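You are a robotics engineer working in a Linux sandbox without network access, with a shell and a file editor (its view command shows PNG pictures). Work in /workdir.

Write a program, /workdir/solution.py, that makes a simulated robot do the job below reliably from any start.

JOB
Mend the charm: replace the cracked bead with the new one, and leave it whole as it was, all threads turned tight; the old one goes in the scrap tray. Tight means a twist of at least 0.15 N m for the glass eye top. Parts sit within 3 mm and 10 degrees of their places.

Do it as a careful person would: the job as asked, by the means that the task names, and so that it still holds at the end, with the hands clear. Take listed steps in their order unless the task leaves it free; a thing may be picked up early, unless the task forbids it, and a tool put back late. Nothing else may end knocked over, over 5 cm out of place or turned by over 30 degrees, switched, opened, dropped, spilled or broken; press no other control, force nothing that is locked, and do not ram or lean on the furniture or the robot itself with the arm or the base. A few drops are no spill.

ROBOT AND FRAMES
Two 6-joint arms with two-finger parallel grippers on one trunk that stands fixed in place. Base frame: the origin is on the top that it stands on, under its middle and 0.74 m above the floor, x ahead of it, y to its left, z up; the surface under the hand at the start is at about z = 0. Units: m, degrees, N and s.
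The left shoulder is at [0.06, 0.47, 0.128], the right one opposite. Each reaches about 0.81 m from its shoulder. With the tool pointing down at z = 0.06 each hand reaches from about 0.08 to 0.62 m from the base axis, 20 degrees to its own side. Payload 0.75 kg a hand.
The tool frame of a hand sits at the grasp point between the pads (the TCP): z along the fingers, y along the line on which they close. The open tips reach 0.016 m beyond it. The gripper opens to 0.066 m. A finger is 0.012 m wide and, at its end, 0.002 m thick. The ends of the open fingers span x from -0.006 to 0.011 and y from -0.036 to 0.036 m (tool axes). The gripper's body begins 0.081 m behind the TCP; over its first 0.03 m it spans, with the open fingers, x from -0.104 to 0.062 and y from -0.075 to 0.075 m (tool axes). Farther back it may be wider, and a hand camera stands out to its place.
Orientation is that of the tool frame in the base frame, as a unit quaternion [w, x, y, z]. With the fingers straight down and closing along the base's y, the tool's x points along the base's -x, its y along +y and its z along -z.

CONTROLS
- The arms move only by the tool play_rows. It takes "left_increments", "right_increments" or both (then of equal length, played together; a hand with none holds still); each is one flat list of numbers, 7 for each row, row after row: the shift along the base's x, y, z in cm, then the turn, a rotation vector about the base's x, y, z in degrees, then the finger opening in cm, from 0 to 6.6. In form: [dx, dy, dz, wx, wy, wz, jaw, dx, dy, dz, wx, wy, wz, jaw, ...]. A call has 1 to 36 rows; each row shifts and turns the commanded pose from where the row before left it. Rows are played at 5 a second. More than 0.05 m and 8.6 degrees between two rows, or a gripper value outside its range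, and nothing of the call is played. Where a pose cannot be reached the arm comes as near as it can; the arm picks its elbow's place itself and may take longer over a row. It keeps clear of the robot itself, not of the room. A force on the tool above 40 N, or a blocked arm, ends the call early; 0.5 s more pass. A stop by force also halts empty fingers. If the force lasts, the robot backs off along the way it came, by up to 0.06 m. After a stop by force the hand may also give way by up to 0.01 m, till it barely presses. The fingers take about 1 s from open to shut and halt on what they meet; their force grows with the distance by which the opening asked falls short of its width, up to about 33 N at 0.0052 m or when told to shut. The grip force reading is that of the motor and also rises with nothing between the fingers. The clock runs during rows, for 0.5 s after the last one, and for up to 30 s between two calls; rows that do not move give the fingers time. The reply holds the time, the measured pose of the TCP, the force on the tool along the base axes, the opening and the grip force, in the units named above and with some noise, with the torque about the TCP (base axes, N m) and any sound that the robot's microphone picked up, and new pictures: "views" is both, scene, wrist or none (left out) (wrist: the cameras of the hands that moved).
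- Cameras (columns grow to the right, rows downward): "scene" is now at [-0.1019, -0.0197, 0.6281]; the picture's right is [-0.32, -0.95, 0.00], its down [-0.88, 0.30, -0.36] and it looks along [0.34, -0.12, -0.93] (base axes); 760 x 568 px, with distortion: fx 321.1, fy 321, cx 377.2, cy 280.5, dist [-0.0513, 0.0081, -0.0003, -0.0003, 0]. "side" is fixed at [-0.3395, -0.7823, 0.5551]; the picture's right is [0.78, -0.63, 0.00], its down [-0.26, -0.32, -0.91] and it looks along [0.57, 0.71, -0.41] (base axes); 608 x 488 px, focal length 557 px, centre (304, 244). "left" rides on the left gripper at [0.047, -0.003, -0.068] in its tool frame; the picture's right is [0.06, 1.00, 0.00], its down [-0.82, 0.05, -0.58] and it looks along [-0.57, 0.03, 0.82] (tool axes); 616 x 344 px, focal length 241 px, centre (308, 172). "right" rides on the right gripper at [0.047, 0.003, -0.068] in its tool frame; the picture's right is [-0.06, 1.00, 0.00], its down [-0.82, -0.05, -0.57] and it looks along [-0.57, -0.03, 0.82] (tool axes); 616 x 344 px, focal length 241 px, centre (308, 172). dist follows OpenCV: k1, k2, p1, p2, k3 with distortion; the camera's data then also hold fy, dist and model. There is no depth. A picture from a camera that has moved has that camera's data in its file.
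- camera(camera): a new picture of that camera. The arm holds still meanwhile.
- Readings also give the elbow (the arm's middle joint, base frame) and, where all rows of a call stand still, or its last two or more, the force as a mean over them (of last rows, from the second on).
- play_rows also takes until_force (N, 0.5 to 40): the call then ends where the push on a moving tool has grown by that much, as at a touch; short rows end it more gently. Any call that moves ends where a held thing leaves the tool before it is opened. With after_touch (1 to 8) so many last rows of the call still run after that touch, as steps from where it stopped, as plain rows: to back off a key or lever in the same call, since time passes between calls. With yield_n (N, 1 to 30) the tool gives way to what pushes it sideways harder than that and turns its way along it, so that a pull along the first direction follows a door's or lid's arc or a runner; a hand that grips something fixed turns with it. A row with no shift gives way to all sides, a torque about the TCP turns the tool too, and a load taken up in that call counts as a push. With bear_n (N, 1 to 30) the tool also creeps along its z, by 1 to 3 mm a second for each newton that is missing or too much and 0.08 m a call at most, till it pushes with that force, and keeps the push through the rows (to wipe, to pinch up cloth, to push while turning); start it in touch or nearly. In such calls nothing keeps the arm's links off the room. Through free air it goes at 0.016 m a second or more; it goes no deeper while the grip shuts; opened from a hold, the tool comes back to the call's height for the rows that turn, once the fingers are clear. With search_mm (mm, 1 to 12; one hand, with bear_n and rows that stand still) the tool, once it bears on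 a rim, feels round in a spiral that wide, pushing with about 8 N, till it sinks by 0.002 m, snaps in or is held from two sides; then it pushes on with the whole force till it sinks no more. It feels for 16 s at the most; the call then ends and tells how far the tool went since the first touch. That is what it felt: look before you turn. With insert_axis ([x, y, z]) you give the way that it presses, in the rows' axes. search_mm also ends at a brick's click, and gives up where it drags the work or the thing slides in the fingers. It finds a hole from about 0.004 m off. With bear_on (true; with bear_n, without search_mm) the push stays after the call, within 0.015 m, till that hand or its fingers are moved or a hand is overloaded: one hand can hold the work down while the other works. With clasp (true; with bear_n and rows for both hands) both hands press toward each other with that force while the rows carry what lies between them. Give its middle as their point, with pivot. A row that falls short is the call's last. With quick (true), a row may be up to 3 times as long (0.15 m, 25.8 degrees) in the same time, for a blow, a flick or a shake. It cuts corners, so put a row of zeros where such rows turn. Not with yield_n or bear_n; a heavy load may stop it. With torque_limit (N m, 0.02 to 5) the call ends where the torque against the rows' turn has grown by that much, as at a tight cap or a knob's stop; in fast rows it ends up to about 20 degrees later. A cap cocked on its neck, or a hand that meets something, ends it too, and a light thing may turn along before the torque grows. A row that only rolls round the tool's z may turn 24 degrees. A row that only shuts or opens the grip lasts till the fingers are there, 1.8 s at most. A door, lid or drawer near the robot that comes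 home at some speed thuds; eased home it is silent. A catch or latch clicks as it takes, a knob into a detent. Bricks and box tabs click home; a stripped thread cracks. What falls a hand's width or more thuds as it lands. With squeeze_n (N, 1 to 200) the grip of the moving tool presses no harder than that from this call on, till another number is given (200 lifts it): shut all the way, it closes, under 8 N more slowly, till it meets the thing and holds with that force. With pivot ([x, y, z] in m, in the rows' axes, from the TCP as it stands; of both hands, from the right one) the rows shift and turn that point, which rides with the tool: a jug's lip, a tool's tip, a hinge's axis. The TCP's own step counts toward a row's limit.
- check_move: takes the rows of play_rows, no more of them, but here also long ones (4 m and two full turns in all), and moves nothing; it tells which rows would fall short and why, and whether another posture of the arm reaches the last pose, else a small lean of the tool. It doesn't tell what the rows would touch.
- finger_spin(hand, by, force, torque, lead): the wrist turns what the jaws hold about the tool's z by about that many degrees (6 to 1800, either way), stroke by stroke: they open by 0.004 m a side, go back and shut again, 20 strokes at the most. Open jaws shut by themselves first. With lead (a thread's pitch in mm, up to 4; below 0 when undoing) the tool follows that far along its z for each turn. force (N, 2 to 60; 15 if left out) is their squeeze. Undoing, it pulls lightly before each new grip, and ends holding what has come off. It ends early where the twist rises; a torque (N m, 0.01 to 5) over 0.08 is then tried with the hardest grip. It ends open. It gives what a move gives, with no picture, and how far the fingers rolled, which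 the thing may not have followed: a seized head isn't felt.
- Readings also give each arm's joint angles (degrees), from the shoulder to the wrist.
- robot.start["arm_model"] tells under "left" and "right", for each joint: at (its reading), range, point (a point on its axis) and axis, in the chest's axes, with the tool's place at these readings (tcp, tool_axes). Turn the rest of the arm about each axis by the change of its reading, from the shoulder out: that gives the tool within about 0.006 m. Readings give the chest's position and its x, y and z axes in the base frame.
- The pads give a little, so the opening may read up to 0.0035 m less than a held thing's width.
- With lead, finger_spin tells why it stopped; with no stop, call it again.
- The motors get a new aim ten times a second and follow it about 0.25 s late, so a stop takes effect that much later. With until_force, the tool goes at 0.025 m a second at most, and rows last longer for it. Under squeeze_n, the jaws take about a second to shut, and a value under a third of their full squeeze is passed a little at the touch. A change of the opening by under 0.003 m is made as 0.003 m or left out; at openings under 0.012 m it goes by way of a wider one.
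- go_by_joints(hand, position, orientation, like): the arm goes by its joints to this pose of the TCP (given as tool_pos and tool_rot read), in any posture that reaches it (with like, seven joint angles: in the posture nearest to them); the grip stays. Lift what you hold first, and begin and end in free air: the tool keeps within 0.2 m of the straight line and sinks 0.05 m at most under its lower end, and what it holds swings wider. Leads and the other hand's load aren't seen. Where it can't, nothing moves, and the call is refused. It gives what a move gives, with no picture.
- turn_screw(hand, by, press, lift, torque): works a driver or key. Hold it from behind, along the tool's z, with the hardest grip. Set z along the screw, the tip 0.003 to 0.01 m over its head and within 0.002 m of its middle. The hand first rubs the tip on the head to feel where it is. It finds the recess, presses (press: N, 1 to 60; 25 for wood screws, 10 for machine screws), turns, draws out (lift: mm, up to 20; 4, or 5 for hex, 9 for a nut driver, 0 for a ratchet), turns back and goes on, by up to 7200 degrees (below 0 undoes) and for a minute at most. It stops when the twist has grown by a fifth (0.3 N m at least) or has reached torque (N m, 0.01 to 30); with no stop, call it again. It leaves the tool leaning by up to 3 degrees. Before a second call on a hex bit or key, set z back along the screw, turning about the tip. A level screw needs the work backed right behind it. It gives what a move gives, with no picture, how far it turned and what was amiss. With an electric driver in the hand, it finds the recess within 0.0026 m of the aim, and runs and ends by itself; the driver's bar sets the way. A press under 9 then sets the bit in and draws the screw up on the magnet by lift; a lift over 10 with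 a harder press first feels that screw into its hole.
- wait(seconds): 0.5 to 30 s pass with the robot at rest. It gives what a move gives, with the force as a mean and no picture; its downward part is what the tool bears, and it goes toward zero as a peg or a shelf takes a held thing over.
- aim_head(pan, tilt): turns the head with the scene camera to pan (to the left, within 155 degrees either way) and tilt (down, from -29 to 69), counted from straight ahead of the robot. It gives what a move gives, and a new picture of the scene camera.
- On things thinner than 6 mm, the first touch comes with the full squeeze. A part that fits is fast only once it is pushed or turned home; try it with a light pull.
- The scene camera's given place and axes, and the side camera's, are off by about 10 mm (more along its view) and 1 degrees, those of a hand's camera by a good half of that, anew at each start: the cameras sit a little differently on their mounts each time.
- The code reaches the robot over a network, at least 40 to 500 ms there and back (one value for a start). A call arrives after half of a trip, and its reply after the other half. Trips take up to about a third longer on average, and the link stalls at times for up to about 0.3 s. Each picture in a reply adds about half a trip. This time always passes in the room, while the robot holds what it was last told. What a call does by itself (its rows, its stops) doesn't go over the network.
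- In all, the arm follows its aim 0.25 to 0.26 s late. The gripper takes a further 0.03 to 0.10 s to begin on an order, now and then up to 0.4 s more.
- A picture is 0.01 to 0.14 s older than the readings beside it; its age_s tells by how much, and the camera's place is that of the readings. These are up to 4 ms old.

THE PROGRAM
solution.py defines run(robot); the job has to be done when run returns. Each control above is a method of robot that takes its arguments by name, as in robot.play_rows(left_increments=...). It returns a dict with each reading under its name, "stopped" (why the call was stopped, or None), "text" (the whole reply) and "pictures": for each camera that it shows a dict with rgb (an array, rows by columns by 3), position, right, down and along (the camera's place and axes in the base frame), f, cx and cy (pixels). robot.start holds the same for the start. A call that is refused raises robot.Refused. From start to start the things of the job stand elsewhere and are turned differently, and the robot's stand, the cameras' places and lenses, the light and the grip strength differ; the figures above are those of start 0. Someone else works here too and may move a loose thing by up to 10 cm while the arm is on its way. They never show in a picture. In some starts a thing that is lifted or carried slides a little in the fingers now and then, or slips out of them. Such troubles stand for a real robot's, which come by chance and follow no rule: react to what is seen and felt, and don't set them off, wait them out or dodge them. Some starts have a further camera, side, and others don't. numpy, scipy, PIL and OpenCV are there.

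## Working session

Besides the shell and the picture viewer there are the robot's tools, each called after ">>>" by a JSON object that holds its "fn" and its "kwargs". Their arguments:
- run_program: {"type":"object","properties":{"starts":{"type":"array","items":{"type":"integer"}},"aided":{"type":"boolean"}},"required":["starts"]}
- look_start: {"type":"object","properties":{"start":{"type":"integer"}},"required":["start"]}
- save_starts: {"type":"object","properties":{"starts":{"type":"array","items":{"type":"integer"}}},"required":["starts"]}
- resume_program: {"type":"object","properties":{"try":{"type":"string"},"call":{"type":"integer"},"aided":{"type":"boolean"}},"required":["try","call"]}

Start 0 reads:
clock: 0.0
left_tool_pos: [0.3006, 0.291, 0.3052]
left_tool_rot: [-0.006, 0.001, 1.0, 0.004]
left_contact_force: [-0.4, 0.9, 0.2]
left_ft_torque: [-0.02, 0.01, -0.02]
left_opening: 0.0659
left_finger_force: 0.0
left_joint angles: [36.7, -9.1, 0.0, 85.4, 0.1, 104.5, 36.5]
left_elbow: [0.069, 0.4631, 0.4339]
right_tool_pos: [0.3004, -0.4696, 0.3246]
right_tool_rot: [-0.006, 0.001, 1.0, 0.0]
right_contact_force: [-0.4, -0.6, 0.3]
right_ft_torque: [0.0, -0.05, -0.02]
right_opening: 0.0659
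right_finger_force: 0.0
right_joint angles: [0.1, -19.1, 0.0, 91.0, 0.0, 108.9, 0.1]
right_elbow: [0.0179, -0.47, 0.4309]
chest position: [0.0001, -0.0002, 0.1279]
chest axes: [[1.0, 0.0, 0.0], [0.0, 1.0, 0.0], [0.0, 0.0, 1.0]]
head pan, tilt: [-18.8, 68.8]
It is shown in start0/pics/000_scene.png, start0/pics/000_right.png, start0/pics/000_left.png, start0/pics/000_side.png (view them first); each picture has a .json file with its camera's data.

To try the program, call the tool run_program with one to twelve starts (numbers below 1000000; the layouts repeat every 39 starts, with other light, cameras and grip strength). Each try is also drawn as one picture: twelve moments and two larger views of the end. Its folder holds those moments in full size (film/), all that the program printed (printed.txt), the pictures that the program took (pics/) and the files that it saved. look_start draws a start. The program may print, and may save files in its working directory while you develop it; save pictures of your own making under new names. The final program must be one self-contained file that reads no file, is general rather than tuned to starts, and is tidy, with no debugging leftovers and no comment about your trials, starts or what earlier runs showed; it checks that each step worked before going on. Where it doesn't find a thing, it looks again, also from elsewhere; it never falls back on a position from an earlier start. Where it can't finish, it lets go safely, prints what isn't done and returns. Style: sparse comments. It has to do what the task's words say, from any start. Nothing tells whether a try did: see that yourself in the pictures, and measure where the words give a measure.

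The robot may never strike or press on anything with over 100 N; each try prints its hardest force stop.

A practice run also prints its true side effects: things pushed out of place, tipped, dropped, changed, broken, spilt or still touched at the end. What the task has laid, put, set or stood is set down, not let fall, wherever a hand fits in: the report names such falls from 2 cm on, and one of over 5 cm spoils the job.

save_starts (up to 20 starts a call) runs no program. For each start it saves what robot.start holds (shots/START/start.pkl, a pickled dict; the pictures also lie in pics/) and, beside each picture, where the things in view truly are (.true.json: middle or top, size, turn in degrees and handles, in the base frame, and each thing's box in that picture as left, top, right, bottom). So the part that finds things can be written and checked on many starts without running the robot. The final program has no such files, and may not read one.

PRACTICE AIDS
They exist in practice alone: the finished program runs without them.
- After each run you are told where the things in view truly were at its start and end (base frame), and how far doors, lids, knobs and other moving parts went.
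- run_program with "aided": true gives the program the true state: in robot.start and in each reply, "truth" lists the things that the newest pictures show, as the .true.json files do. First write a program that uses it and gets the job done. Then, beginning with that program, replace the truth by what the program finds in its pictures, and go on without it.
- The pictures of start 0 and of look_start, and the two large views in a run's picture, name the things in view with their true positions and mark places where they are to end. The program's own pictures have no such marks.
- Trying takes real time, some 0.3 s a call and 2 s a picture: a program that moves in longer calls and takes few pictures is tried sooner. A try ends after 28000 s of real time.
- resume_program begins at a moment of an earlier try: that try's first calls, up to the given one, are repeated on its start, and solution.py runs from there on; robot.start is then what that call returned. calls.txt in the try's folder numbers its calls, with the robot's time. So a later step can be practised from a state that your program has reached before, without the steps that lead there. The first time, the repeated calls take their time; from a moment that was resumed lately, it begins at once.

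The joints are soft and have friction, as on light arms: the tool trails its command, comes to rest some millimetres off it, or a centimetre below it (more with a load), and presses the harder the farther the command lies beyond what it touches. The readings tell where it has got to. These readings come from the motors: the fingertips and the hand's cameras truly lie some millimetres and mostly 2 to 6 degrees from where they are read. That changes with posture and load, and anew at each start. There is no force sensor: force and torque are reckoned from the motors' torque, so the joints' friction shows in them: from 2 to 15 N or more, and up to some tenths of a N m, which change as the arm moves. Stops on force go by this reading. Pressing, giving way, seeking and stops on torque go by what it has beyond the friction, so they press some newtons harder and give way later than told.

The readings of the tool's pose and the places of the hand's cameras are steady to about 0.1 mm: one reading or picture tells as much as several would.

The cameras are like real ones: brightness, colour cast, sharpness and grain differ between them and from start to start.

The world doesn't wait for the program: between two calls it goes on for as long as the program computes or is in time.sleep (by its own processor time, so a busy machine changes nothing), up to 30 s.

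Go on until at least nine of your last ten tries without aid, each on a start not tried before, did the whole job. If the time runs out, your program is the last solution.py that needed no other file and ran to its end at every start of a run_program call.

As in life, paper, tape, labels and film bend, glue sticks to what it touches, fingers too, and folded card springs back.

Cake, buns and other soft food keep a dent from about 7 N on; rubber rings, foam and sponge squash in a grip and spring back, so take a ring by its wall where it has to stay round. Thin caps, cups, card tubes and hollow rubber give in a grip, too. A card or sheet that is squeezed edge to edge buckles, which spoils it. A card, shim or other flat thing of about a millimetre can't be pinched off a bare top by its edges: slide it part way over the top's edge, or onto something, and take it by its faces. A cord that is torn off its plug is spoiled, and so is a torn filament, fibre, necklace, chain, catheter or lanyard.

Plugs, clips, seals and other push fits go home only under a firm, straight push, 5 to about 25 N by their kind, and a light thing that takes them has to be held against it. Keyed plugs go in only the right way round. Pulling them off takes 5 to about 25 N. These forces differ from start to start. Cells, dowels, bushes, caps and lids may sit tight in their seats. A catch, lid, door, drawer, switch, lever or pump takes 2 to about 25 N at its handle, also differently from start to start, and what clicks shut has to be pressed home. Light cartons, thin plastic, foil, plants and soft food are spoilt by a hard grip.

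```bash
cd /workdir; ls -laR . | head -50; for f in start0/pics/*.json; do echo $f; cat $f; echo; done; nproc; free -g; python3 -V
```

```text
.:
total 16
drwxr-xr-x  4 agent agent 4096 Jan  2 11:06 .
drwxr-xr-x 22 root  root  4096 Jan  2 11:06 ..
drwxr-xr-x  2 agent agent 4096 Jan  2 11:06 pics
drwxr-xr-x  3 agent agent 4096 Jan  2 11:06 start0

./pics:
total 8
drwxr-xr-x 2 agent agent 4096 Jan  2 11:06 .
drwxr-xr-x 4 agent agent 4096 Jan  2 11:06 ..

./start0:
total 12
drwxr-xr-x 3 agent agent 4096 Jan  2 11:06 .
drwxr-xr-x 4 agent agent 4096 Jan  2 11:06 ..
drwxr-xr-x 2 agent agent 4096 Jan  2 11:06 pics

./start0/pics:
total 1840
drwxr-xr-x 2 agent agent   4096 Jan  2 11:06 .
drwxr-xr-x 3 agent agent   4096 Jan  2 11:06 ..
-rw-r--r-- 1 agent agent    198 Jan  1  1970 000_left.json
-rw-r--r-- 1 agent agent 321604 Jan  1  1970 000_left.png
-rw-r--r-- 1 agent agent    200 Jan  1  1970 000_right.json
-rw-r--r-- 1 agent agent 289813 Jan  1  1970 000_right.png
-rw-r--r-- 1 agent agent    280 Jan  1  1970 000_scene.json
-rw-r--r-- 1 agent agent 714486 Jan  1  1970 000_scene.png
-rw-r--r-- 1 agent agent    200 Jan  1  1970 000_side.json
-rw-r--r-- 1 agent agent 525017 Jan  1  1970 000_side.png
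start0/pics/000_left.json
{"position": [0.2528, 0.2887, 0.3734], "right": [-0.0578, 0.9983, 0.0098], "down": [0.8235, 0.0421, 0.5659], "along": [0.5644, 0.0408, -0.8244], "f": 240.8, "cx": 308.0, "cy": 172.0, "age_s": 0.095}
start0/pics/000_right.json
{"position": [0.2543, -0.4676, 0.3939], "right": [0.0607, 0.9982, 0.0012], "down": [0.8238, -0.0507, 0.5645], "along": [0.5636, -0.0333, -0.8254], "f": 240.8, "cx": 308.0, "cy": 172.0, "age_s": 0.094}
start0/pics/000_scene.json
{"position": [-0.1019, -0.0197, 0.6281], "right": [-0.3216, -0.9469, 0.0], "down": [-0.8825, 0.2997, -0.3624], "along": [0.3431, -0.1165, -0.932], "f": 321.1, "cx": 377.2, "cy": 280.5, "fy": 321.0, "dist": [-0.0513, 0.0081, -0.0003, -0.0003, 0], "model": "radial", "age_s": 0.092}
start0/pics/000_side.json
{"position": [-0.3395, -0.7823, 0.5551], "right": [0.7772, -0.6292, 0.0], "down": [-0.2597, -0.3208, -0.9108], "along": [0.5731, 0.7079, -0.4127], "f": 556.6, "cx": 304.0, "cy": 244.0, "age_s": 0.073}
2
               total        used        free      shared  buff/cache   available
Mem:               3           0           3           0           0           3
Swap:              0           0           0
Python 3.13.15
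```

View /workdir/start0/pics/000_scene.png

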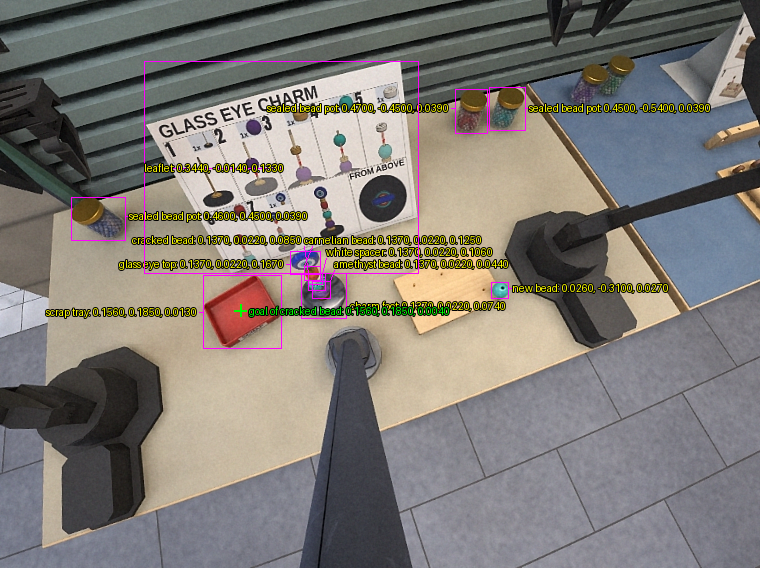

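View /workdir/start0/pics/000_right.png

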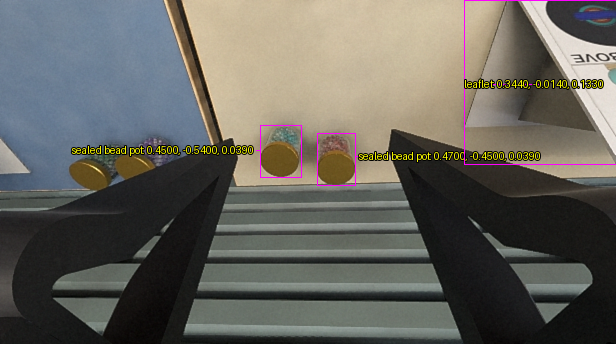

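View /workdir/start0/pics/000_left.png

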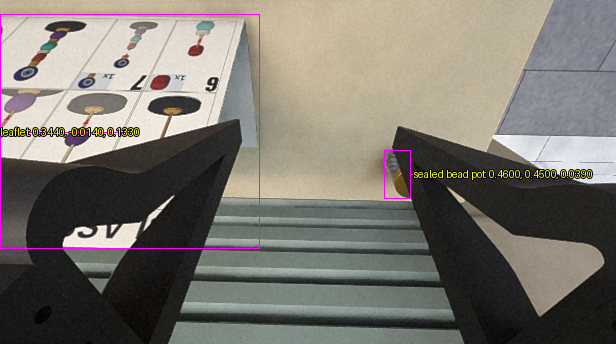

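View /workdir/start0/pics/000_side.png

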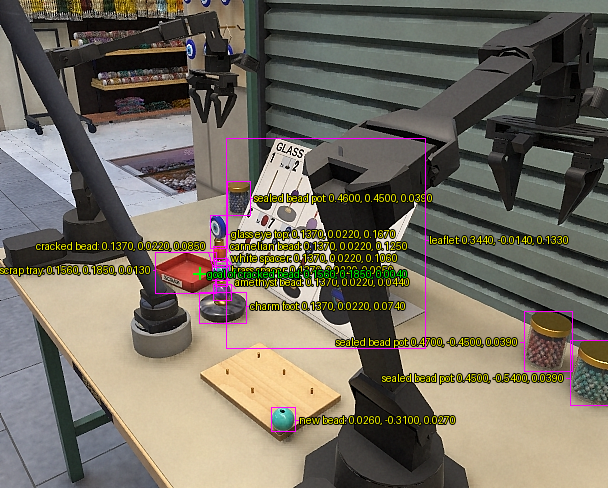

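>>> {"fn": "save_starts", "kwargs": {"starts": [0,1,2,3,4,5,6,7,8,9,10,11,12,13,14,15,16,17,18,19]}}

```text
shots/0: start.pkl, pics/000_scene.true.json, pics/000_right.true.json, pics/000_left.true.json, pics/000_side.true.json
shots/1: start.pkl, pics/000_scene.true.json, pics/000_right.true.json, pics/000_left.true.json, pics/000_side.true.json
shots/2: start.pkl, pics/000_scene.true.json, pics/000_right.true.json, pics/000_left.true.json, pics/000_side.true.json
shots/3: start.pkl, pics/000_scene.true.json, pics/000_right.true.json, pics/000_left.true.json, pics/000_side.true.json
shots/4: start.pkl, pics/000_scene.true.json, pics/000_right.true.json, pics/000_left.true.json, pics/000_side.true.json
shots/5: start.pkl, pics/000_scene.true.json, pics/000_right.true.json, pics/000_left.true.json, pics/000_side.true.json
shots/6: start.pkl, pics/000_scene.true.json, pics/000_right.true.json, pics/000_left.true.json, pics/000_side.true.json
shots/7: start.pkl, pics/000_scene.true.json, pics/000_right.true.json, pics/000_left.true.json, pics/000_side.true.json
shots/8: start.pkl, pics/000_scene.true.json, pics/000_right.true.json, pics/000_left.true.json, pics/000_side.true.json
shots/9: start.pkl, pics/000_scene.true.json, pics/000_right.true.json, pics/000_left.true.json, pics/000_side.true.json
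shots/10: start.pkl, pics/000_scene.true.json, pics/000_right.true.json, pics/000_left.true.json, pics/000_side.true.json
shots/11: start.pkl, pics/000_scene.true.json, pics/000_right.true.json, pics/000_left.true.json, pics/000_side.true.json
shots/12: start.pkl, pics/000_scene.true.json, pics/000_right.true.json, pics/000_left.true.json, pics/000_side.true.json
shots/13: start.pkl, pics/000_scene.true.json, pics/000_right.true.json, pics/000_left.true.json, pics/000_side.true.json
shots/14: start.pkl, pics/000_scene.true.json, pics/000_right.true.json, pics/000_left.true.json, pics/000_side.true.json
shots/15: start.pkl, pics/000_scene.true.json, pics/000_right.true.json, pics/000_left.true.json, pics/000_side.true.json
shots/16: start.pkl, pics/000_scene.true.json, pics/000_right.true.json, pics/000_left.true.json, pics/000_side.true.json
shots/17: start.pkl, pics/000_scene.true.json, pics/000_right.true.json, pics/000_left.true.json, pics/000_side.true.json
shots/18: start.pkl, pics/000_scene.true.json, pics/000_right.true.json, pics/000_left.true.json, pics/000_side.true.json
shots/19: start.pkl, pics/000_scene.true.json, pics/000_right.true.json, pics/000_left.true.json, pics/000_side.true.json
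```

>>> {"fn": "save_starts", "kwargs": {"starts": [20,21,22,23,24,25,26,27,28,29,30,31,32,33,34,35,36,37,38,39]}}

```text
shots/20: start.pkl, pics/000_scene.true.json, pics/000_right.true.json, pics/000_left.true.json, pics/000_side.true.json
shots/21: start.pkl, pics/000_scene.true.json, pics/000_right.true.json, pics/000_left.true.json, pics/000_side.true.json
shots/22: start.pkl, pics/000_scene.true.json, pics/000_right.true.json, pics/000_left.true.json, pics/000_side.true.json
shots/23: start.pkl, pics/000_scene.true.json, pics/000_right.true.json, pics/000_left.true.json, pics/000_side.true.json
shots/24: start.pkl, pics/000_scene.true.json, pics/000_right.true.json, pics/000_left.true.json, pics/000_side.true.json
shots/25: start.pkl, pics/000_scene.true.json, pics/000_right.true.json, pics/000_left.true.json, pics/000_side.true.json
shots/26: start.pkl, pics/000_scene.true.json, pics/000_right.true.json, pics/000_left.true.json, pics/000_side.true.json
shots/27: start.pkl, pics/000_scene.true.json, pics/000_right.true.json, pics/000_left.true.json, pics/000_side.true.json
shots/28: start.pkl, pics/000_scene.true.json, pics/000_right.true.json, pics/000_left.true.json, pics/000_side.true.json
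shots/29: start.pkl, pics/000_scene.true.json, pics/000_right.true.json, pics/000_left.true.json, pics/000_side.true.json
shots/30: start.pkl, pics/000_scene.true.json, pics/000_right.true.json, pics/000_left.true.json, pics/000_side.true.json
shots/31: start.pkl, pics/000_scene.true.json, pics/000_right.true.json, pics/000_left.true.json, pics/000_side.true.json
shots/32: start.pkl, pics/000_scene.true.json, pics/000_right.true.json, pics/000_left.true.json, pics/000_side.true.json
shots/33: start.pkl, pics/000_scene.true.json, pics/000_right.true.json, pics/000_left.true.json, pics/000_side.true.json
shots/34: start.pkl, pics/000_scene.true.json, pics/000_right.true.json, pics/000_left.true.json, pics/000_side.true.json
shots/35: start.pkl, pics/000_scene.true.json, pics/000_right.true.json, pics/000_left.true.json, pics/000_side.true.json
shots/36: start.pkl, pics/000_scene.true.json, pics/000_right.true.json, pics/000_left.true.json, pics/000_side.true.json
shots/37: start.pkl, pics/000_scene.true.json, pics/000_right.true.json, pics/000_left.true.json, pics/000_side.true.json
shots/38: start.pkl, pics/000_scene.true.json, pics/000_right.true.json, pics/000_left.true.json, pics/000_side.true.json
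shots/39: start.pkl, pics/000_scene.true.json, pics/000_right.true.json, pics/000_left.true.json, pics/000_side.true.json
```

```bash
cd /workdir; ls shots/0 shots/0/pics; for f in shots/0/pics/*.true.json; do echo $f; cat $f; echo; done; python3 -c "
import pickle
s=pickle.load(open('shots/0/start.pkl','rb'))
for k,v in s.items():
    if k=='pictures':
        for c,p in v.items(): print(c,{a:(b if a!='rgb' else b.shape) for a,b in p.items()})
    else: print(k,':',v)
"
```

```text
shots/0:
pics
start.pkl

shots/0/pics:
000_left.json
000_left.png
000_left.true.json
000_right.json
000_right.png
000_right.true.json
000_scene.json
000_scene.png
000_scene.true.json
000_side.json
000_side.png
000_side.true.json
shots/0/pics/000_left.true.json
{"time_s": 0.0, "things": [{"name": "charm foot", "centre": [0.137, 0.022, 0.074], "size": [0.09, 0.09, 0.147], "yaw": -89.0, "tilt": 0, "foot_top_z": [0.0, 0.147]}, {"name": "amethyst bead", "centre": [0.137, 0.022, 0.044], "size": [0.034, 0.034, 0.031], "yaw": -89.0, "tilt": 0, "foot_top_z": [0.028, 0.059]}, {"name": "brass spacer", "centre": [0.137, 0.022, 0.065], "size": [0.022, 0.022, 0.012], "yaw": -89.0, "tilt": 0, "foot_top_z": [0.059, 0.071]}, {"name": "new bead", "centre": [0.026, -0.31, 0.027], "size": [0.032, 0.032, 0.029], "yaw": 138.0, "tilt": 0, "foot_top_z": [0.012, 0.041]}, {"name": "white spacer", "centre": [0.137, 0.022, 0.106], "size": [0.024, 0.024, 0.012], "yaw": -89.0, "tilt": 0, "foot_top_z": [0.1, 0.112]}, {"name": "carnelian bead", "centre": [0.137, 0.022, 0.125], "size": [0.024, 0.024, 0.026], "yaw": -89.0, "tilt": 0, "foot_top_z": [0.112, 0.138]}, {"name": "glass eye top", "centre": [0.137, 0.022, 0.167], "size": [0.044, 0.018, 0.059], "yaw": -89.0, "tilt": 0, "foot_top_z": [0.138, 0.197]}, {"name": "cracked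 bead", "centre": [0.137, 0.022, 0.085], "size": [0.032, 0.032, 0.029], "yaw": -89.0, "tilt": 0, "foot_top_z": [0.071, 0.1]}, {"name": "scrap tray", "top": [0.156, 0.185, 0.004], "size": [0.11, 0.09], "yaw": -75.0}, {"name": "sealed bead pot", "centre": [0.45, -0.54, 0.039], "size": [0.062, 0.062, 0.078], "yaw": -90.0, "tilt": 0, "foot_top_z": [0.0, 0.078]}, {"name": "sealed bead pot", "centre": [0.47, -0.45, 0.039], "size": [0.062, 0.062, 0.078], "yaw": -90.0, "tilt": 0, "foot_top_z": [0.0, 0.078]}, {"name": "scrap tray", "centre": [0.156, 0.185, 0.013], "size": [0.12, 0.1, 0.026], "yaw": -75.0, "tilt": 0, "foot_top_z": [0.0, 0.026]}, {"name": "sealed bead pot", "centre": [0.46, 0.45, 0.039], "size": [0.062, 0.062, 0.078], "yaw": -90.0, "tilt": 0, "foot_top_z": [0.0, 0.078], "box": [384, 150, 410, 198]}, {"name": "leaflet", "centre": [0.344, -0.014, 0.133], "size": [0.42, 0.193, 0.265], "yaw": -90.0, "tilt": 0, "foot_top_z": [0.0, 0.265], "box": [0, 14, 259, 248]}]}
shots/0/pics/000_right.true.json
{"time_s": 0.0, "things": [{"name": "charm foot", "centre": [0.137, 0.022, 0.074], "size": [0.09, 0.09, 0.147], "yaw": -89.0, "tilt": 0, "foot_top_z": [0.0, 0.147]}, {"name": "amethyst bead", "centre": [0.137, 0.022, 0.044], "size": [0.034, 0.034, 0.031], "yaw": -89.0, "tilt": 0, "foot_top_z": [0.028, 0.059]}, {"name": "brass spacer", "centre": [0.137, 0.022, 0.065], "size": [0.022, 0.022, 0.012], "yaw": -89.0, "tilt": 0, "foot_top_z": [0.059, 0.071]}, {"name": "new bead", "centre": [0.026, -0.31, 0.027], "size": [0.032, 0.032, 0.029], "yaw": 138.0, "tilt": 0, "foot_top_z": [0.012, 0.041]}, {"name": "white spacer", "centre": [0.137, 0.022, 0.106], "size": [0.024, 0.024, 0.012], "yaw": -89.0, "tilt": 0, "foot_top_z": [0.1, 0.112]}, {"name": "carnelian bead", "centre": [0.137,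 0.022, 0.125], "size": [0.024, 0.024, 0.026], "yaw": -89.0, "tilt": 0, "foot_top_z": [0.112, 0.138]}, {"name": "glass eye top", "centre": [0.137, 0.022, 0.167], "size": [0.044, 0.018, 0.059], "yaw": -89.0, "tilt": 0, "foot_top_z": [0.138, 0.197]}, {"name": "cracked bead", "centre": [0.137, 0.022, 0.085], "size": [0.032, 0.032, 0.029], "yaw": -89.0, "tilt": 0, "foot_top_z": [0.071, 0.1]}, {"name": "scrap tray", "top": [0.156, 0.185, 0.004], "size": [0.11, 0.09], "yaw": -75.0}, {"name": "sealed bead pot", "centre": [0.45, -0.54, 0.039], "size": [0.062, 0.062, 0.078], "yaw": -90.0, "tilt": 0, "foot_top_z": [0.0, 0.078], "box": [260, 125, 301, 177]}, {"name": "sealed bead pot", "centre": [0.47, -0.45, 0.039], "size": [0.062, 0.062, 0.078], "yaw": -90.0, "tilt": 0, "foot_top_z": [0.0, 0.078], "box": [317, 133, 355, 185]}, {"name": "scrap tray", "centre": [0.156, 0.185, 0.013], "size": [0.12, 0.1, 0.026], "yaw": -75.0, "tilt": 0, "foot_top_z": [0.0, 0.026]}, {"name": "sealed bead pot", "centre": [0.46, 0.45, 0.039], "size": [0.062, 0.062, 0.078], "yaw": -90.0, "tilt": 0, "foot_top_z": [0.0, 0.078]}, {"name": "leaflet", "centre": [0.344, -0.014, 0.133], "size": [0.42, 0.193, 0.265], "yaw": -90.0, "tilt": 0, "foot_top_z": [0.0, 0.265], "box": [464, 0, 616, 164]}]}
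shots/0/pics/000_scene.true.json
{"time_s": 0.0, "things": [{"name": "charm foot", "centre": [0.137, 0.022, 0.074], "size": [0.09, 0.09, 0.147], "yaw": -89.0, "tilt": 0, "foot_top_z": [0.0, 0.147], "box": [301, 273, 346, 318]}, {"name": "amethyst bead", "centre": [0.137, 0.022, 0.044], "size": [0.034, 0.034, 0.031], "yaw": -89.0, "tilt": 0, "foot_top_z": [0.028, 0.059], "box": [312, 281, 330, 298]}, {"name": "brass spacer", "centre": [0.137, 0.022, 0.065], "size": [0.022, 0.022, 0.012], "yaw": -89.0, "tilt": 0, "foot_top_z": [0.059, 0.071]}, {"name": "new bead", "centre": [0.026, -0.31, 0.027], "size": [0.032, 0.032, 0.029], "yaw": 138.0, "tilt": 0, "foot_top_z": [0.012, 0.041], "box": [491, 282, 508, 298]}, {"name": "white spacer", "centre": [0.137, 0.022, 0.106], "size": [0.024, 0.024, 0.012], "yaw": -89.0, "tilt": 0, "foot_top_z": [0.1, 0.112], "box": [308, 273, 322, 284]}, {"name": "carnelian bead", "centre": [0.137, 0.022, 0.125], "size": [0.024, 0.024, 0.026], "yaw": -89.0, "tilt": 0, "foot_top_z": [0.112, 0.138], "box": [304, 266, 320, 280]}, {"name": "glass eye top", "centre": [0.137, 0.022, 0.167], "size": [0.044, 0.018, 0.059], "yaw": -89.0, "tilt": 0, "foot_top_z": [0.138, 0.197], "box": [290, 251, 320, 274]}, {"name": "cracked bead", "centre": [0.137, 0.022, 0.085], "size": [0.032, 0.032, 0.029], "yaw": -89.0, "tilt": 0, "foot_top_z": [0.071, 0.1], "box": [308, 273, 325, 290]}, {"name": "scrap tray", "top": [0.156, 0.185, 0.004], "size": [0.11, 0.09], "yaw": -75.0}, {"name": "sealed bead pot", "centre": [0.45, -0.54, 0.039], "size": [0.062, 0.062, 0.078], "yaw": -90.0, "tilt": 0, "foot_top_z": [0.0, 0.078], "box": [489, 87, 525, 130]}, {"name": "sealed bead pot", "centre": [0.47, -0.45, 0.039], "size": [0.062, 0.062, 0.078], "yaw": -90.0, "tilt": 0, "foot_top_z":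 [0.0, 0.078], "box": [455, 89, 487, 133]}, {"name": "scrap tray", "centre": [0.156, 0.185, 0.013], "size": [0.12, 0.1, 0.026], "yaw": -75.0, "tilt": 0, "foot_top_z": [0.0, 0.026], "box": [203, 275, 281, 348]}, {"name": "sealed bead pot", "centre": [0.46, 0.45, 0.039], "size": [0.062, 0.062, 0.078], "yaw": -90.0, "tilt": 0, "foot_top_z": [0.0, 0.078], "box": [71, 197, 125, 240]}, {"name": "leaflet", "centre": [0.344, -0.014, 0.133], "size": [0.42, 0.193, 0.265], "yaw": -90.0, "tilt": 0, "foot_top_z": [0.0, 0.265], "box": [144, 61, 418, 273]}]}
shots/0/pics/000_side.true.json
{"time_s": 0.0, "things": [{"name": "charm foot", "centre": [0.137, 0.022, 0.074], "size": [0.09, 0.09, 0.147], "yaw": -89.0, "tilt": 0, "foot_top_z": [0.0, 0.147], "box": [199, 292, 246, 323]}, {"name": "amethyst bead", "centre": [0.137, 0.022, 0.044], "size": [0.034, 0.034, 0.031], "yaw": -89.0, "tilt": 0, "foot_top_z": [0.028, 0.059], "box": [213, 284, 231, 300]}, {"name": "brass spacer", "centre": [0.137, 0.022, 0.065], "size": [0.022, 0.022, 0.012], "yaw": -89.0, "tilt": 0, "foot_top_z": [0.059, 0.071], "box": [215, 278, 227, 286]}, {"name": "new bead", "centre": [0.026, -0.31, 0.027], "size": [0.032, 0.032, 0.029], "yaw": 138.0, "tilt": 0, "foot_top_z": [0.012, 0.041], "box": [271, 407, 295, 431]}, {"name": "white spacer", "centre": [0.137, 0.022, 0.106], "size": [0.024, 0.024, 0.012], "yaw": -89.0, "tilt": 0, "foot_top_z": [0.1, 0.112], "box": [214, 258, 227, 267]}, {"name": "carnelian bead", "centre": [0.137, 0.022, 0.125], "size": [0.024, 0.024, 0.026], "yaw": -89.0, "tilt": 0, "foot_top_z": [0.112, 0.138], "box": [213, 246, 226, 261]}, {"name": "glass eye top", "centre": [0.137, 0.022, 0.167], "size": [0.044, 0.018, 0.059], "yaw": -89.0, "tilt": 0, "foot_top_z": [0.138, 0.197], "box": [210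, 215, 227, 248]}, {"name": "cracked bead", "centre": [0.137, 0.022, 0.085], "size": [0.032, 0.032, 0.029], "yaw": -89.0, "tilt": 0, "foot_top_z": [0.071, 0.1], "box": [212, 265, 229, 280]}, {"name": "scrap tray", "top": [0.156, 0.185, 0.004], "size": [0.11, 0.09], "yaw": -75.0}, {"name": "sealed bead pot", "centre": [0.45, -0.54, 0.039], "size": [0.062, 0.062, 0.078], "yaw": -90.0, "tilt": 0, "foot_top_z": [0.0, 0.078], "box": [570, 340, 608, 405]}, {"name": "sealed bead pot", "centre": [0.47, -0.45, 0.039], "size": [0.062, 0.062, 0.078], "yaw": -90.0, "tilt": 0, "foot_top_z": [0.0, 0.078], "box": [524, 311, 572, 371]}, {"name": "scrap tray", "centre": [0.156, 0.185, 0.013], "size": [0.12, 0.1, 0.026], "yaw": -75.0, "tilt": 0, "foot_top_z": [0.0, 0.026], "box": [155, 252, 216, 293]}, {"name": "sealed bead pot", "centre": [0.46, 0.45, 0.039], "size": [0.062, 0.062, 0.078], "yaw": -90.0, "tilt": 0, "foot_top_z": [0.0, 0.078], "box": [227, 181, 250, 215]}, {"name": "leaflet", "centre": [0.344, -0.014, 0.133], "size": [0.42, 0.193, 0.265], "yaw": -90.0, "tilt": 0, "foot_top_z": [0.0, 0.265], "box": [226, 138, 425, 348]}]}
stopped : None
text : clock: 0.0
left_tool_pos: [0.3006, 0.291, 0.3052]
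left_tool_rot: [-0.006, 0.001, 1.0, 0.004]
left_contact_force: [-0.4, 0.9, 0.2]
left_ft_torque: [-0.02, 0.01, -0.02]
left_opening: 0.0659
left_finger_force: 0.0
left_joint angles: [36.7, -9.1, 0.0, 85.4, 0.1, 104.5, 36.5]
left_elbow: [0.069, 0.4631, 0.4339]
right_tool_pos: [0.3004, -0.4696, 0.3246]
right_tool_rot: [-0.006, 0.001, 1.0, 0.0]
right_contact_force: [-0.4, -0.6, 0.3]
right_ft_torque: [0.0, -0.05, -0.02]
right_opening: 0.0659
right_finger_force: 0.0
right_joint angles: [0.1, -19.1, 0.0, 91.0, 0.0, 108.9, 0.1]
right_elbow: [0.0179, -0.47, 0.4309]
chest position: [0.0001, -0.0002, 0.1279]
chest axes: [[1.0, 0.0, 0.0], [0.0, 1.0, 0.0], [0.0, 0.0, 1.0]]
head pan, tilt: [-18.8, 68.8]
clock : 0.0
left_tool_pos : [0.3006, 0.291, 0.3052]
left_tool_rot : [-0.006, 0.001, 1.0, 0.004]
left_contact_force : [-0.4, 0.9, 0.2]
left_ft_torque : [-0.02, 0.01, -0.02]
left_opening : 0.0659
left_finger_force : 0.0
left_joint angles : [36.7, -9.1, 0.0, 85.4, 0.1, 104.5, 36.5]
left_elbow : [0.069, 0.4631, 0.4339]
right_tool_pos : [0.3004, -0.4696, 0.3246]
right_tool_rot : [-0.006, 0.001, 1.0, 0.0]
right_contact_force : [-0.4, -0.6, 0.3]
right_ft_torque : [0.0, -0.05, -0.02]
right_opening : 0.0659
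right_finger_force : 0.0
right_joint angles : [0.1, -19.1, 0.0, 91.0, 0.0, 108.9, 0.1]
right_elbow : [0.0179, -0.47, 0.4309]
chest position : [0.0001, -0.0002, 0.1279]
chest axes : [[1.0, 0.0, 0.0], [0.0, 1.0, 0.0], [0.0, 0.0, 1.0]]
head pan, tilt : [-18.8, 68.8]
scene {'position': array([-0.1019, -0.0197,  0.6281]), 'right': array([-0.3216, -0.9469,  0.    ]), 'down': array([-0.8825,  0.2997, -0.3624]), 'along': array([ 0.3431, -0.1165, -0.932 ]), 'f': 321.1, 'cx': 377.2, 'cy': 280.5, 'fy': 321.0, 'dist': array([-0.0513,  0.0081, -0.0003, -0.0003,  0.    ]), 'model': 'radial', 'age_s': 0.092, 'rgb': (568, 760, 3)}
right {'position': array([ 0.2543, -0.4676,  0.3939]), 'right': array([0.0607, 0.9982, 0.0012]), 'down': array([ 0.8238, -0.0507,  0.5645]), 'along': array([ 0.5636, -0.0333, -0.8254]), 'f': 240.8, 'cx': 308.0, 'cy': 172.0, 'age_s': 0.094, 'rgb': (344, 616, 3)}
left {'position': array([0.2528, 0.2887, 0.3734]), 'right': array([-0.0578,  0.9983,  0.0098]), 'down': array([0.8235, 0.0421, 0.5659]), 'along': array([ 0.5644,  0.0408, -0.8244]), 'f': 240.8, 'cx': 308.0, 'cy': 172.0, 'age_s': 0.095, 'rgb': (344, 616, 3)}
side {'position': array([-0.3395, -0.7823,  0.5551]), 'right': array([ 0.7772, -0.6292,  0.    ]), 'down': array([-0.2597, -0.3208, -0.9108]), 'along': array([ 0.5731,  0.7079, -0.4127]), 'f': 556.6, 'cx': 304.0, 'cy': 244.0, 'age_s': 0.073, 'rgb': (488, 608, 3)}
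arm_model : {'left': {'at': [36.66, -9.12, 0.01, 85.43, 0.06, 104.54, 36.5], 'range': [[-175.0, 175.0], [-104.0, 70.0], [0.0, 0.0], [2.0, 178.0], [-175.0, 175.0], [-105.0, 126.0], [-175.0, 175.0]], 'point': [[0.06, 0.47, -0.048], [0.06, 0.47, 0.0], [0.06, 0.47, 0.0], [0.069, 0.4633, 0.3057], [0.2249, 0.3473, 0.353], [0.3029, 0.2893, 0.3767], [0.3016, 0.2901, 0.2719]], 'axis': [[0.0, 0.0, -1.0], [0.597, 0.8022, 0.0], [0.0, 0.0, 0.0], [0.597, 0.8022, 0.0], [-0.7795, 0.58, -0.2367], [0.5972, 0.8021, -0.001], [0.0125, -0.0081, 0.9999]], 'slides': [False, False, False, False, False, False, False], 'tcp': [0.3005, 0.2909, 0.177], 'tool_axes': [[-0.9999, 0.0021, 0.0117], [0.0022, 1.0, 0.0081], [-0.0117, 0.0081, -0.9999]]}, 'right': {'at': [0.07, -19.13, 0.0, 90.98, 0.04, 108.92, 0.1], 'range': [[-175.0, 175.0], [-104.0, 70.0], [0.0, 0.0], [2.0, 178.0], [-175.0, 175.0], [-105.0, 126.0], [-175.0, 175.0]], 'point': [[0.06, -0.47, -0.048], [0.06, -0.47, 0.0], [0.06, -0.47, 0.0], [0.018, -0.4701, 0.303], [0.208, -0.4698, 0.3653], [0.3031, -0.4697, 0.3964], [0.3016, -0.4696, 0.2917]], 'axis': [[0.0, 0.0, 1.0], [-0.0012, 1.0, 0.0], [0.0, 0.0, 0.0], [-0.0012, 1.0, 0.0], [0.9503, 0.0012, 0.3114], [-0.0015, 1.0, 0.0007], [-0.0135, 0.0007, -0.9999]], 'slides': [False, False, False, False, False, False, False], 'tcp': [0.3004, -0.4696, 0.1967], 'tool_axes': [[-0.9999, 0.001, 0.0127], [0.001, 1.0, 0.0007], [-0.0127, 0.0007, -0.9999]]}}
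```

```bash
cd /workdir; cat > tools_list.py <<'E'
import json,pickle,glob
for i in range(40):
    t=json.load(open(f'shots/{i}/pics/000_scene.true.json'))['things']
    s=pickle.load(open(f'shots/{i}/start.pkl','rb'))
    print('---',i,list(s['pictures'].keys()),s['left_tool_pos'],s['right_tool_pos'],s['head pan, tilt'],s['pictures']['scene']['position'], s['chest position'])
    for x in t:
        if 'centre' in x and x['name']!='sealed bead pot': print('   ',x['name'],x['centre'],x['size'],x['yaw'],x['foot_top_z'])
E
python3 tools_list.py | head -150
```

```text
--- 0 ['scene', 'right', 'left', 'side'] [0.3006, 0.291, 0.3052] [0.3004, -0.4696, 0.3246] [-18.8, 68.8] [-0.1019 -0.0197  0.6281] [0.0001, -0.0002, 0.1279]
    charm foot [0.137, 0.022, 0.074] [0.09, 0.09, 0.147] -89.0 [0.0, 0.147]
    amethyst bead [0.137, 0.022, 0.044] [0.034, 0.034, 0.031] -89.0 [0.028, 0.059]
    brass spacer [0.137, 0.022, 0.065] [0.022, 0.022, 0.012] -89.0 [0.059, 0.071]
    new bead [0.026, -0.31, 0.027] [0.032, 0.032, 0.029] 138.0 [0.012, 0.041]
    white spacer [0.137, 0.022, 0.106] [0.024, 0.024, 0.012] -89.0 [0.1, 0.112]
    carnelian bead [0.137, 0.022, 0.125] [0.024, 0.024, 0.026] -89.0 [0.112, 0.138]
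    glass eye top [0.137, 0.022, 0.167] [0.044, 0.018, 0.059] -89.0 [0.138, 0.197]
    cracked bead [0.137, 0.022, 0.085] [0.032, 0.032, 0.029] -89.0 [0.071, 0.1]
    scrap tray [0.156, 0.185, 0.013] [0.12, 0.1, 0.026] -75.0 [0.0, 0.026]
    leaflet [0.344, -0.014, 0.133] [0.42, 0.193, 0.265] -90.0 [0.0, 0.265]
--- 1 ['scene', 'right', 'left', 'side'] [0.2737, 0.0925, 0.3033] [0.2964, -0.192, 0.3038] [-9.8, 64.6] [-0.0934 -0.0115  0.6328] [-0.0, 0.0001, 0.1279]
    charm foot [0.129, -0.046, 0.074] [0.09, 0.09, 0.147] -138.0 [0.0, 0.147]
    amethyst bead [0.129, -0.046, 0.044] [0.034, 0.034, 0.031] -138.0 [0.028, 0.059]
    brass spacer [0.129, -0.046, 0.065] [0.022, 0.022, 0.012] -138.0 [0.059, 0.071]
    new bead [-0.017, -0.233, 0.016] [0.032, 0.032, 0.029] 100.0 [-0.006, 0.038]
    white spacer [0.129, -0.046, 0.106] [0.024, 0.024, 0.012] -138.0 [0.1, 0.112]
    carnelian bead [0.129, -0.046, 0.125] [0.024, 0.024, 0.026] -138.0 [0.112, 0.138]
    glass eye top [0.129, -0.046, 0.167] [0.044, 0.018, 0.059] -138.0 [0.138, 0.197]
    cracked bead [0.129, -0.046, 0.085] [0.032, 0.032, 0.029] -138.0 [0.071, 0.1]
    leaflet [0.484, -0.108, 0.133] [0.42, 0.193, 0.265] -92.0 [0.0, 0.265]
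    scrap tray [0.127, 0.149, 0.013] [0.12, 0.1, 0.026] -55.0 [0.0, 0.026]
    bead peg board [0.086, -0.264, 0.011] [0.19, 0.124, 0.021] -92.0 [0.0, 0.021]
--- 2 ['scene', 'right', 'left', 'side'] [0.2798, 0.2172, 0.3046] [0.2825, -0.0591, 0.3033] [6.3, 69.1] [-0.0995  0.0067  0.6278] [-0.0002, 0.0001, 0.1281]
    charm foot [0.195, 0.015, 0.074] [0.09, 0.09, 0.147] -68.0 [0.0, 0.147]
    amethyst bead [0.195, 0.015, 0.044] [0.034, 0.034, 0.031] -68.0 [0.028, 0.059]
    brass spacer [0.195, 0.015, 0.065] [0.022, 0.022, 0.012] -68.0 [0.059, 0.071]
    new bead [-0.016, -0.124, 0.015] [0.032, 0.032, 0.029] -46.0 [0.0, 0.029]
    white spacer [0.195, 0.015, 0.106] [0.024, 0.024, 0.012] -68.0 [0.1, 0.112]
    carnelian bead [0.195, 0.015, 0.125] [0.024, 0.024, 0.026] -68.0 [0.112, 0.138]
    glass eye top [0.195, 0.015, 0.167] [0.044, 0.018, 0.059] -68.0 [0.138, 0.197]
    cracked bead [0.195, 0.015, 0.085] [0.032, 0.032, 0.029] -68.0 [0.071, 0.1]
    leaflet [0.392, 0.151, 0.133] [0.42, 0.193, 0.265] -87.0 [0.0, 0.265]
    bead peg board [0.08, -0.186, 0.011] [0.19, 0.124, 0.021] -76.0 [0.0, 0.021]
    scrap tray [0.011, 0.16, 0.013] [0.12, 0.1, 0.026] -80.0 [0.0, 0.026]
--- 3 ['scene', 'right', 'left', 'side'] [0.2713, 0.0979, 0.3035] [0.2672, -0.1068, 0.3037] [-2.5, 64.0] [-0.0915 -0.003   0.6336] [0.0001, -0.0001, 0.1283]
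    charm foot [0.238, -0.028, 0.074] [0.09, 0.09, 0.147] -123.0 [0.0, 0.147]
    amethyst bead [0.238, -0.028, 0.044] [0.034, 0.034, 0.031] -123.0 [0.028, 0.059]
    brass spacer [0.238, -0.028, 0.065] [0.022, 0.022, 0.012] -123.0 [0.059, 0.071]
    new bead [0.044, -0.317, 0.027] [0.032, 0.032, 0.029] 119.0 [0.012, 0.041]
    white spacer [0.238, -0.028, 0.106] [0.024, 0.024, 0.012] -123.0 [0.1, 0.112]
    carnelian bead [0.238, -0.028, 0.125] [0.024, 0.024, 0.026] -123.0 [0.112, 0.138]
    glass eye top [0.238, -0.028, 0.167] [0.044, 0.018, 0.059] -123.0 [0.138, 0.197]
    cracked bead [0.238, -0.028, 0.085] [0.032, 0.032, 0.029] -123.0 [0.071, 0.1]
    leaflet [0.465, -0.019, 0.133] [0.42, 0.193, 0.265] -82.0 [0.0, 0.265]
    scrap tray [0.072, 0.165, 0.013] [0.12, 0.1, 0.026] -103.0 [0.0, 0.026]
    bead peg board [0.08, -0.239, 0.011] [0.19, 0.124, 0.021] -109.0 [0.0, 0.021]
--- 4 ['scene', 'right', 'left', 'side'] [0.3234, 0.4564, 0.3056] [0.3003, -0.4696, 0.3247] [17.1, 68.8] [-0.1013  0.018   0.6281] [0.0001, 0.0001, 0.1279]
    charm foot [0.01, 0.169, 0.074] [0.09, 0.09, 0.147] -114.0 [0.0, 0.147]
    amethyst bead [0.01, 0.169, 0.044] [0.034, 0.034, 0.031] -114.0 [0.028, 0.059]
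    brass spacer [0.01, 0.169, 0.065] [0.022, 0.022, 0.012] -114.0 [0.059, 0.071]
    new bead [0.187, 0.049, 0.015] [0.032, 0.032, 0.029] 128.0 [0.0, 0.029]
    white spacer [0.01, 0.169, 0.106] [0.024, 0.024, 0.012] -114.0 [0.1, 0.112]
    carnelian bead [0.01, 0.169, 0.125] [0.024, 0.024, 0.026] -114.0 [0.112, 0.138]
    glass eye top [0.01, 0.169, 0.167] [0.044, 0.018, 0.059] -114.0 [0.138, 0.197]
    cracked bead [0.01, 0.169, 0.085] [0.032, 0.032, 0.029] -114.0 [0.071, 0.1]
    leaflet [0.449, 0.147, 0.133] [0.42, 0.193, 0.265] -101.0 [0.0, 0.265]
    scrap tray [0.218, 0.174, 0.013] [0.12, 0.1, 0.026] -58.0 [0.0, 0.026]
--- 5 ['scene', 'right', 'left', 'side'] [0.2959, 0.1939, 0.3043] [0.3008, -0.4695, 0.3245] [20.6, 57.1] [-0.0869  0.0274  0.6423] [-0.0001, 0.0001, 0.128]
    charm foot [0.154, -0.002, 0.074] [0.09, 0.09, 0.147] -90.0 [0.0, 0.147]
    amethyst bead [0.154, -0.002, 0.044] [0.034, 0.034, 0.031] -90.0 [0.028, 0.059]
    brass spacer [0.154, -0.002, 0.065] [0.022, 0.022, 0.012] -90.0 [0.059, 0.071]
    new bead [0.19, -0.098, 0.015] [0.032, 0.032, 0.029] 134.0 [0.0, 0.029]
    white spacer [0.154, -0.002, 0.106] [0.024, 0.024, 0.012] -90.0 [0.1, 0.112]
    carnelian bead [0.154, -0.002, 0.125] [0.024, 0.024, 0.026] -90.0 [0.112, 0.138]
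    glass eye top [0.154, -0.002, 0.167] [0.044, 0.018, 0.059] -90.0 [0.138, 0.197]
    cracked bead [0.154, -0.002, 0.085] [0.032, 0.032, 0.029] -90.0 [0.071, 0.1]
    scrap tray [0.132, 0.188, 0.013] [0.12, 0.1, 0.026] -63.0 [0.0, 0.026]
    leaflet [0.431, -0.108, 0.133] [0.42, 0.193, 0.265] -78.0 [0.0, 0.265]
--- 6 ['scene', 'right', 'left', 'side'] [0.269, 0.1049, 0.3043] [0.257, -0.1315, 0.3046] [-14.1, 56.2] [-0.0832 -0.0192  0.6436] [-0.0, -0.0, 0.1279]
    charm foot [0.216, -0.04, 0.074] [0.09, 0.09, 0.147] -103.0 [0.0, 0.147]
    amethyst bead [0.216, -0.04, 0.044] [0.034, 0.034, 0.031] -103.0 [0.028, 0.059]
    brass spacer [0.216, -0.04, 0.065] [0.022, 0.022, 0.012] -103.0 [0.059, 0.071]
    new bead [-0.006, -0.342, 0.016] [0.032, 0.032, 0.029] 52.0 [-0.011, 0.042]
    white spacer [0.216, -0.04, 0.106] [0.024, 0.024, 0.012] -103.0 [0.1, 0.112]
    carnelian bead [0.216, -0.04, 0.125] [0.024, 0.024, 0.026] -103.0 [0.112, 0.138]
    glass eye top [0.216, -0.04, 0.167] [0.044, 0.018, 0.059] -103.0 [0.138, 0.197]
    cracked bead [0.216, -0.04, 0.085] [0.032, 0.032, 0.029] -103.0 [0.071, 0.1]
    leaflet [0.416, 0.05, 0.133] [0.42, 0.193, 0.265] -85.0 [0.0, 0.265]
    scrap tray [0.215, 0.202, 0.013] [0.12, 0.1, 0.026] -93.0 [0.0, 0.026]
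    bead peg board [0.099, -0.259, 0.011] [0.19, 0.124, 0.021] -95.0 [0.0, 0.021]
--- 7 ['scene', 'right', 'left', 'side'] [0.2675, 0.1081, 0.3041] [0.2681, -0.1056, 0.3036] [-10.4, 62.5] [-0.0905 -0.0127  0.6354] [-0.0, -0.0001, 0.1279]
    charm foot [0.176, -0.03, 0.074] [0.09, 0.09, 0.147] -112.0 [0.0, 0.147]
    amethyst bead [0.176, -0.03, 0.044] [0.034, 0.034, 0.031] -112.0 [0.028, 0.059]
    brass spacer [0.176, -0.03, 0.065] [0.022, 0.022, 0.012] -112.0 [0.059, 0.071]
    new bead [0.022, -0.257, 0.015] [0.032, 0.032, 0.029] -104.0 [0.0, 0.029]
    white spacer [0.176, -0.03, 0.106] [0.024, 0.024, 0.012] -112.0 [0.1, 0.112]
    carnelian bead [0.176, -0.03, 0.125] [0.024, 0.024, 0.026] -112.0 [0.112, 0.138]
    glass eye top [0.176, -0.03, 0.167] [0.044, 0.018, 0.059] -112.0 [0.138, 0.197]
    cracked bead [0.176, -0.03, 0.085] [0.032, 0.032, 0.029] -112.0 [0.071, 0.1]
    leaflet [0.397, -0.057, 0.133] [0.42, 0.193, 0.265] -90.0 [0.0, 0.265]
    scrap tray [0.142, 0.174, 0.013] [0.12, 0.1, 0.026] -110.0 [0.0, 0.026]
    bead peg board [-0.051, -0.163, 0.011] [0.19, 0.124, 0.021] -94.0 [0.0, 0.021]
--- 8 ['scene', 'right', 'left', 'side'] [0.3007, 0.47, 0.3244] [0.3548, -0.4377, 0.3048] [-23.7, 63.5] [-0.0965 -0.0277  0.6341] [0.0001, -0.0002, 0.1278]
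    charm foot [0.26, -0.168, 0.074] [0.09, 0.09, 0.147] -102.0 [0.0, 0.147]
    amethyst bead [0.26, -0.168, 0.044] [0.034, 0.034, 0.031] -102.0 [0.028, 0.059]
    brass spacer [0.26, -0.168, 0.065] [0.022, 0.022, 0.012] -102.0 [0.059, 0.071]
    new bead [0.248, -0.314, 0.015] [0.032, 0.032, 0.029] -76.0 [0.0, 0.029]
    white spacer [0.26, -0.168, 0.106] [0.024, 0.024, 0.012] -102.0 [0.1, 0.112]
    carnelian bead [0.26, -0.168, 0.125] [0.024, 0.024, 0.026] -102.0 [0.112, 0.138]
    glass eye top [0.26, -0.168, 0.167] [0.044, 0.018, 0.059] -102.0 [0.138, 0.197]
    cracked bead [0.26, -0.168, 0.085] [0.032, 0.032, 0.029] -102.0 [0.071, 0.1]
    leaflet [0.435, -0.142, 0.133] [0.42, 0.193, 0.265] -88.0 [0.0, 0.265]
--- 9 ['scene', 'right', 'left', 'side'] [0.2921, 0.1992, 0.3047] [0.2814, -0.0634, 0.3035] [-3.7, 68.8] [-0.0988 -0.004   0.6281] [0.0001, -0.0, 0.128]
    charm foot [0.117, 0.007, 0.074] [0.09, 0.09, 0.147] -83.0 [0.0, 0.147]
    amethyst bead [0.117, 0.007, 0.044] [0.034, 0.034, 0.031] -83.0 [0.028, 0.059]
    brass spacer [0.117, 0.007, 0.065] [0.022, 0.022, 0.012] -83.0 [0.059, 0.071]
    new bead [0.261, -0.112, 0.015] [0.032, 0.032, 0.029] 46.0 [0.0, 0.029]
    white spacer [0.117, 0.007, 0.106] [0.024, 0.024, 0.012] -83.0 [0.1, 0.112]
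    carnelian bead [0.117, 0.007, 0.125] [0.024, 0.024, 0.026] -83.0 [0.112, 0.138]
    glass eye top [0.117, 0.007, 0.167] [0.044, 0.018, 0.059] -83.0 [0.138, 0.197]
    cracked bead [0.117, 0.007, 0.085] [0.032, 0.032, 0.029] -83.0 [0.071, 0.1]
    leaflet [0.439, -0.144, 0.133] [0.42, 0.193, 0.265] -97.0 [0.0, 0.265]
    scrap tray [0.133, 0.165, 0.013] [0.12, 0.1, 0.026] -110.0 [0.0, 0.026]
    bead peg board [0.066, -0.207, 0.011] [0.19, 0.124, 0.021] -125.0 [0.0, 0.021]
--- 10 ['scene', 'right', 'left', 'side'] [0.2847, 0.2092, 0.3045] [0.281, -0.066, 0.3035] [-13.6, 68.8] [-0.1004 -0.0145  0.6281] [-0.0002, 0.0001, 0.1282]
    charm foot [0.157, -0.001, 0.074] [0.09, 0.09, 0.147] -77.0 [0.0, 0.147]
    amethyst bead [0.157, -0.001, 0.044] [0.034, 0.034, 0.031] -77.0 [0.028, 0.059]
    brass spacer [0.157, -0.001, 0.065] [0.022, 0.022, 0.012] -77.0 [0.059, 0.071]
    new bead [-0.079, -0.248, 0.027] [0.032, 0.032, 0.029] 120.0 [0.012, 0.041]
    white spacer [0.157, -0.001, 0.106] [0.024, 0.024, 0.012] -77.0 [0.1, 0.112]
    carnelian bead [0.157, -0.001, 0.125] [0.024, 0.024, 0.026] -77.0 [0.112, 0.138]
    glass eye top [0.157, -0.001, 0.167] [0.044, 0.018, 0.059] -77.0 [0.138, 0.197]
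    cracked bead [0.157, -0.001, 0.085] [0.032, 0.032, 0.029] -77.0 [0.071, 0.1]
    leaflet [0.418, 0.001, 0.133] [0.42, 0.193, 0.265] -97.0 [0.0, 0.265]
    scrap tray [0.027, 0.149, 0.013] [0.12, 0.1, 0.026] -117.0 [0.0, 0.026]
    bead peg board [-0.019, -0.185, 0.011] [0.19, 0.124, 0.021] -100.0 [0.0, 0.021]
--- 11 ['scene', 'right', 'left', 'side'] [0.2769, 0.0825, 0.3034] [0.3016, -0.1843, 0.3048] [-16.9, 68.8] [-0.1012 -0.0179  0.6281] [0.0001, -0.0, 0.128]
    charm foot [0.191, -0.035, 0.074] [0.09, 0.09, 0.147] -118.0 [0.0, 0.147]
    amethyst bead [0.191, -0.035, 0.044] [0.034, 0.034, 0.031] -118.0 [0.028, 0.059]
    brass spacer [0.191, -0.035, 0.065] [0.022, 0.022, 0.012] -118.0 [0.059, 0.071]
    new bead [0.189, -0.266, 0.027] [0.032, 0.032, 0.029] -170.0 [0.012, 0.041]
    white spacer [0.191, -0.035, 0.106] [0.024, 0.024, 0.012] -118.0 [0.1, 0.112]
    carnelian bead [0.191, -0.035, 0.125] [0.024, 0.024, 0.026] -118.0 [0.112, 0.138]
    glass eye top [0.191, -0.035, 0.167] [0.044, 0.018, 0.059] -118.0 [0.138, 0.197]
    cracked bead [0.191, -0.035, 0.085] [0.032, 0.032, 0.029] -118.0 [0.071, 0.1]
    leaflet [0.375, 0.064, 0.133] [0.42, 0.193, 0.265] -93.0 [0.0, 0.265]
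    scrap tray [0.134, 0.136, 0.013] [0.12, 0.1, 0.026] -108.0 [0.0, 0.026]
    bead peg board [0.144, -0.242, 0.011] [0.19, 0.124, 0.021] -107.0 [0.0, 0.021]
--- 12 ['scene', 'right', 'left', 'side'] [0.3143, 0.2754, 0.3052] [0.3004, -0.4703, 0.3243] [-19.9, 68.8] [-0.1022 -0.0208  0.6281] [-0.0001, 0.0003, 0.1281]
    charm foot [0.199, 0.032, 0.074] [0.09, 0.09, 0.147] -62.0 [0.0, 0.147]
    amethyst bead [0.199, 0.032, 0.044] [0.034, 0.034, 0.031] -62.0 [0.028, 0.059]
    brass spacer [0.199, 0.032, 0.065] [0.022, 0.022, 0.012] -62.0 [0.059, 0.071]
    new bead [-0.016, -0.302, 0.015] [0.032, 0.032, 0.029] -126.0 [0.0, 0.029]
    white spacer [0.199, 0.032, 0.106] [0.024, 0.024, 0.012] -62.0 [0.1, 0.112]
    carnelian bead [0.199, 0.032, 0.125] [0.024, 0.024, 0.026] -62.0 [0.112, 0.138]
    glass eye top [0.199, 0.032, 0.167] [0.044, 0.018, 0.059] -62.0 [0.138, 0.197]
    cracked bead [0.199, 0.032, 0.085] [0.032, 0.032, 0.029] -62.0 [0.071, 0.1]
    scrap tray [0.064, 0.166, 0.013] [0.12, 0.1, 0.026] -88.0 [0.0, 0.026]
    leaflet [0.386, -0.08, 0.133] [0.42, 0.193, 0.265] -92.0 [0.0, 0.265]Traceback (most recent call last):
  File "/workdir/tools_list.py", line 7, in <module>
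    if 'centre' in x and x['name']!='sealed bead pot': print('   ',x['name'],x['centre'],x['size'],x['yaw'],x['foot_top_z'])
                                                       ~~~~~^^^^^^^^^^^^^^^^^^^^^^^^^^^^^^^^^^^^^^^^^^^^^^^^^^^^^^^^^^^^^^^^
BrokenPipeError: [Errno 32] Broken pipe
```

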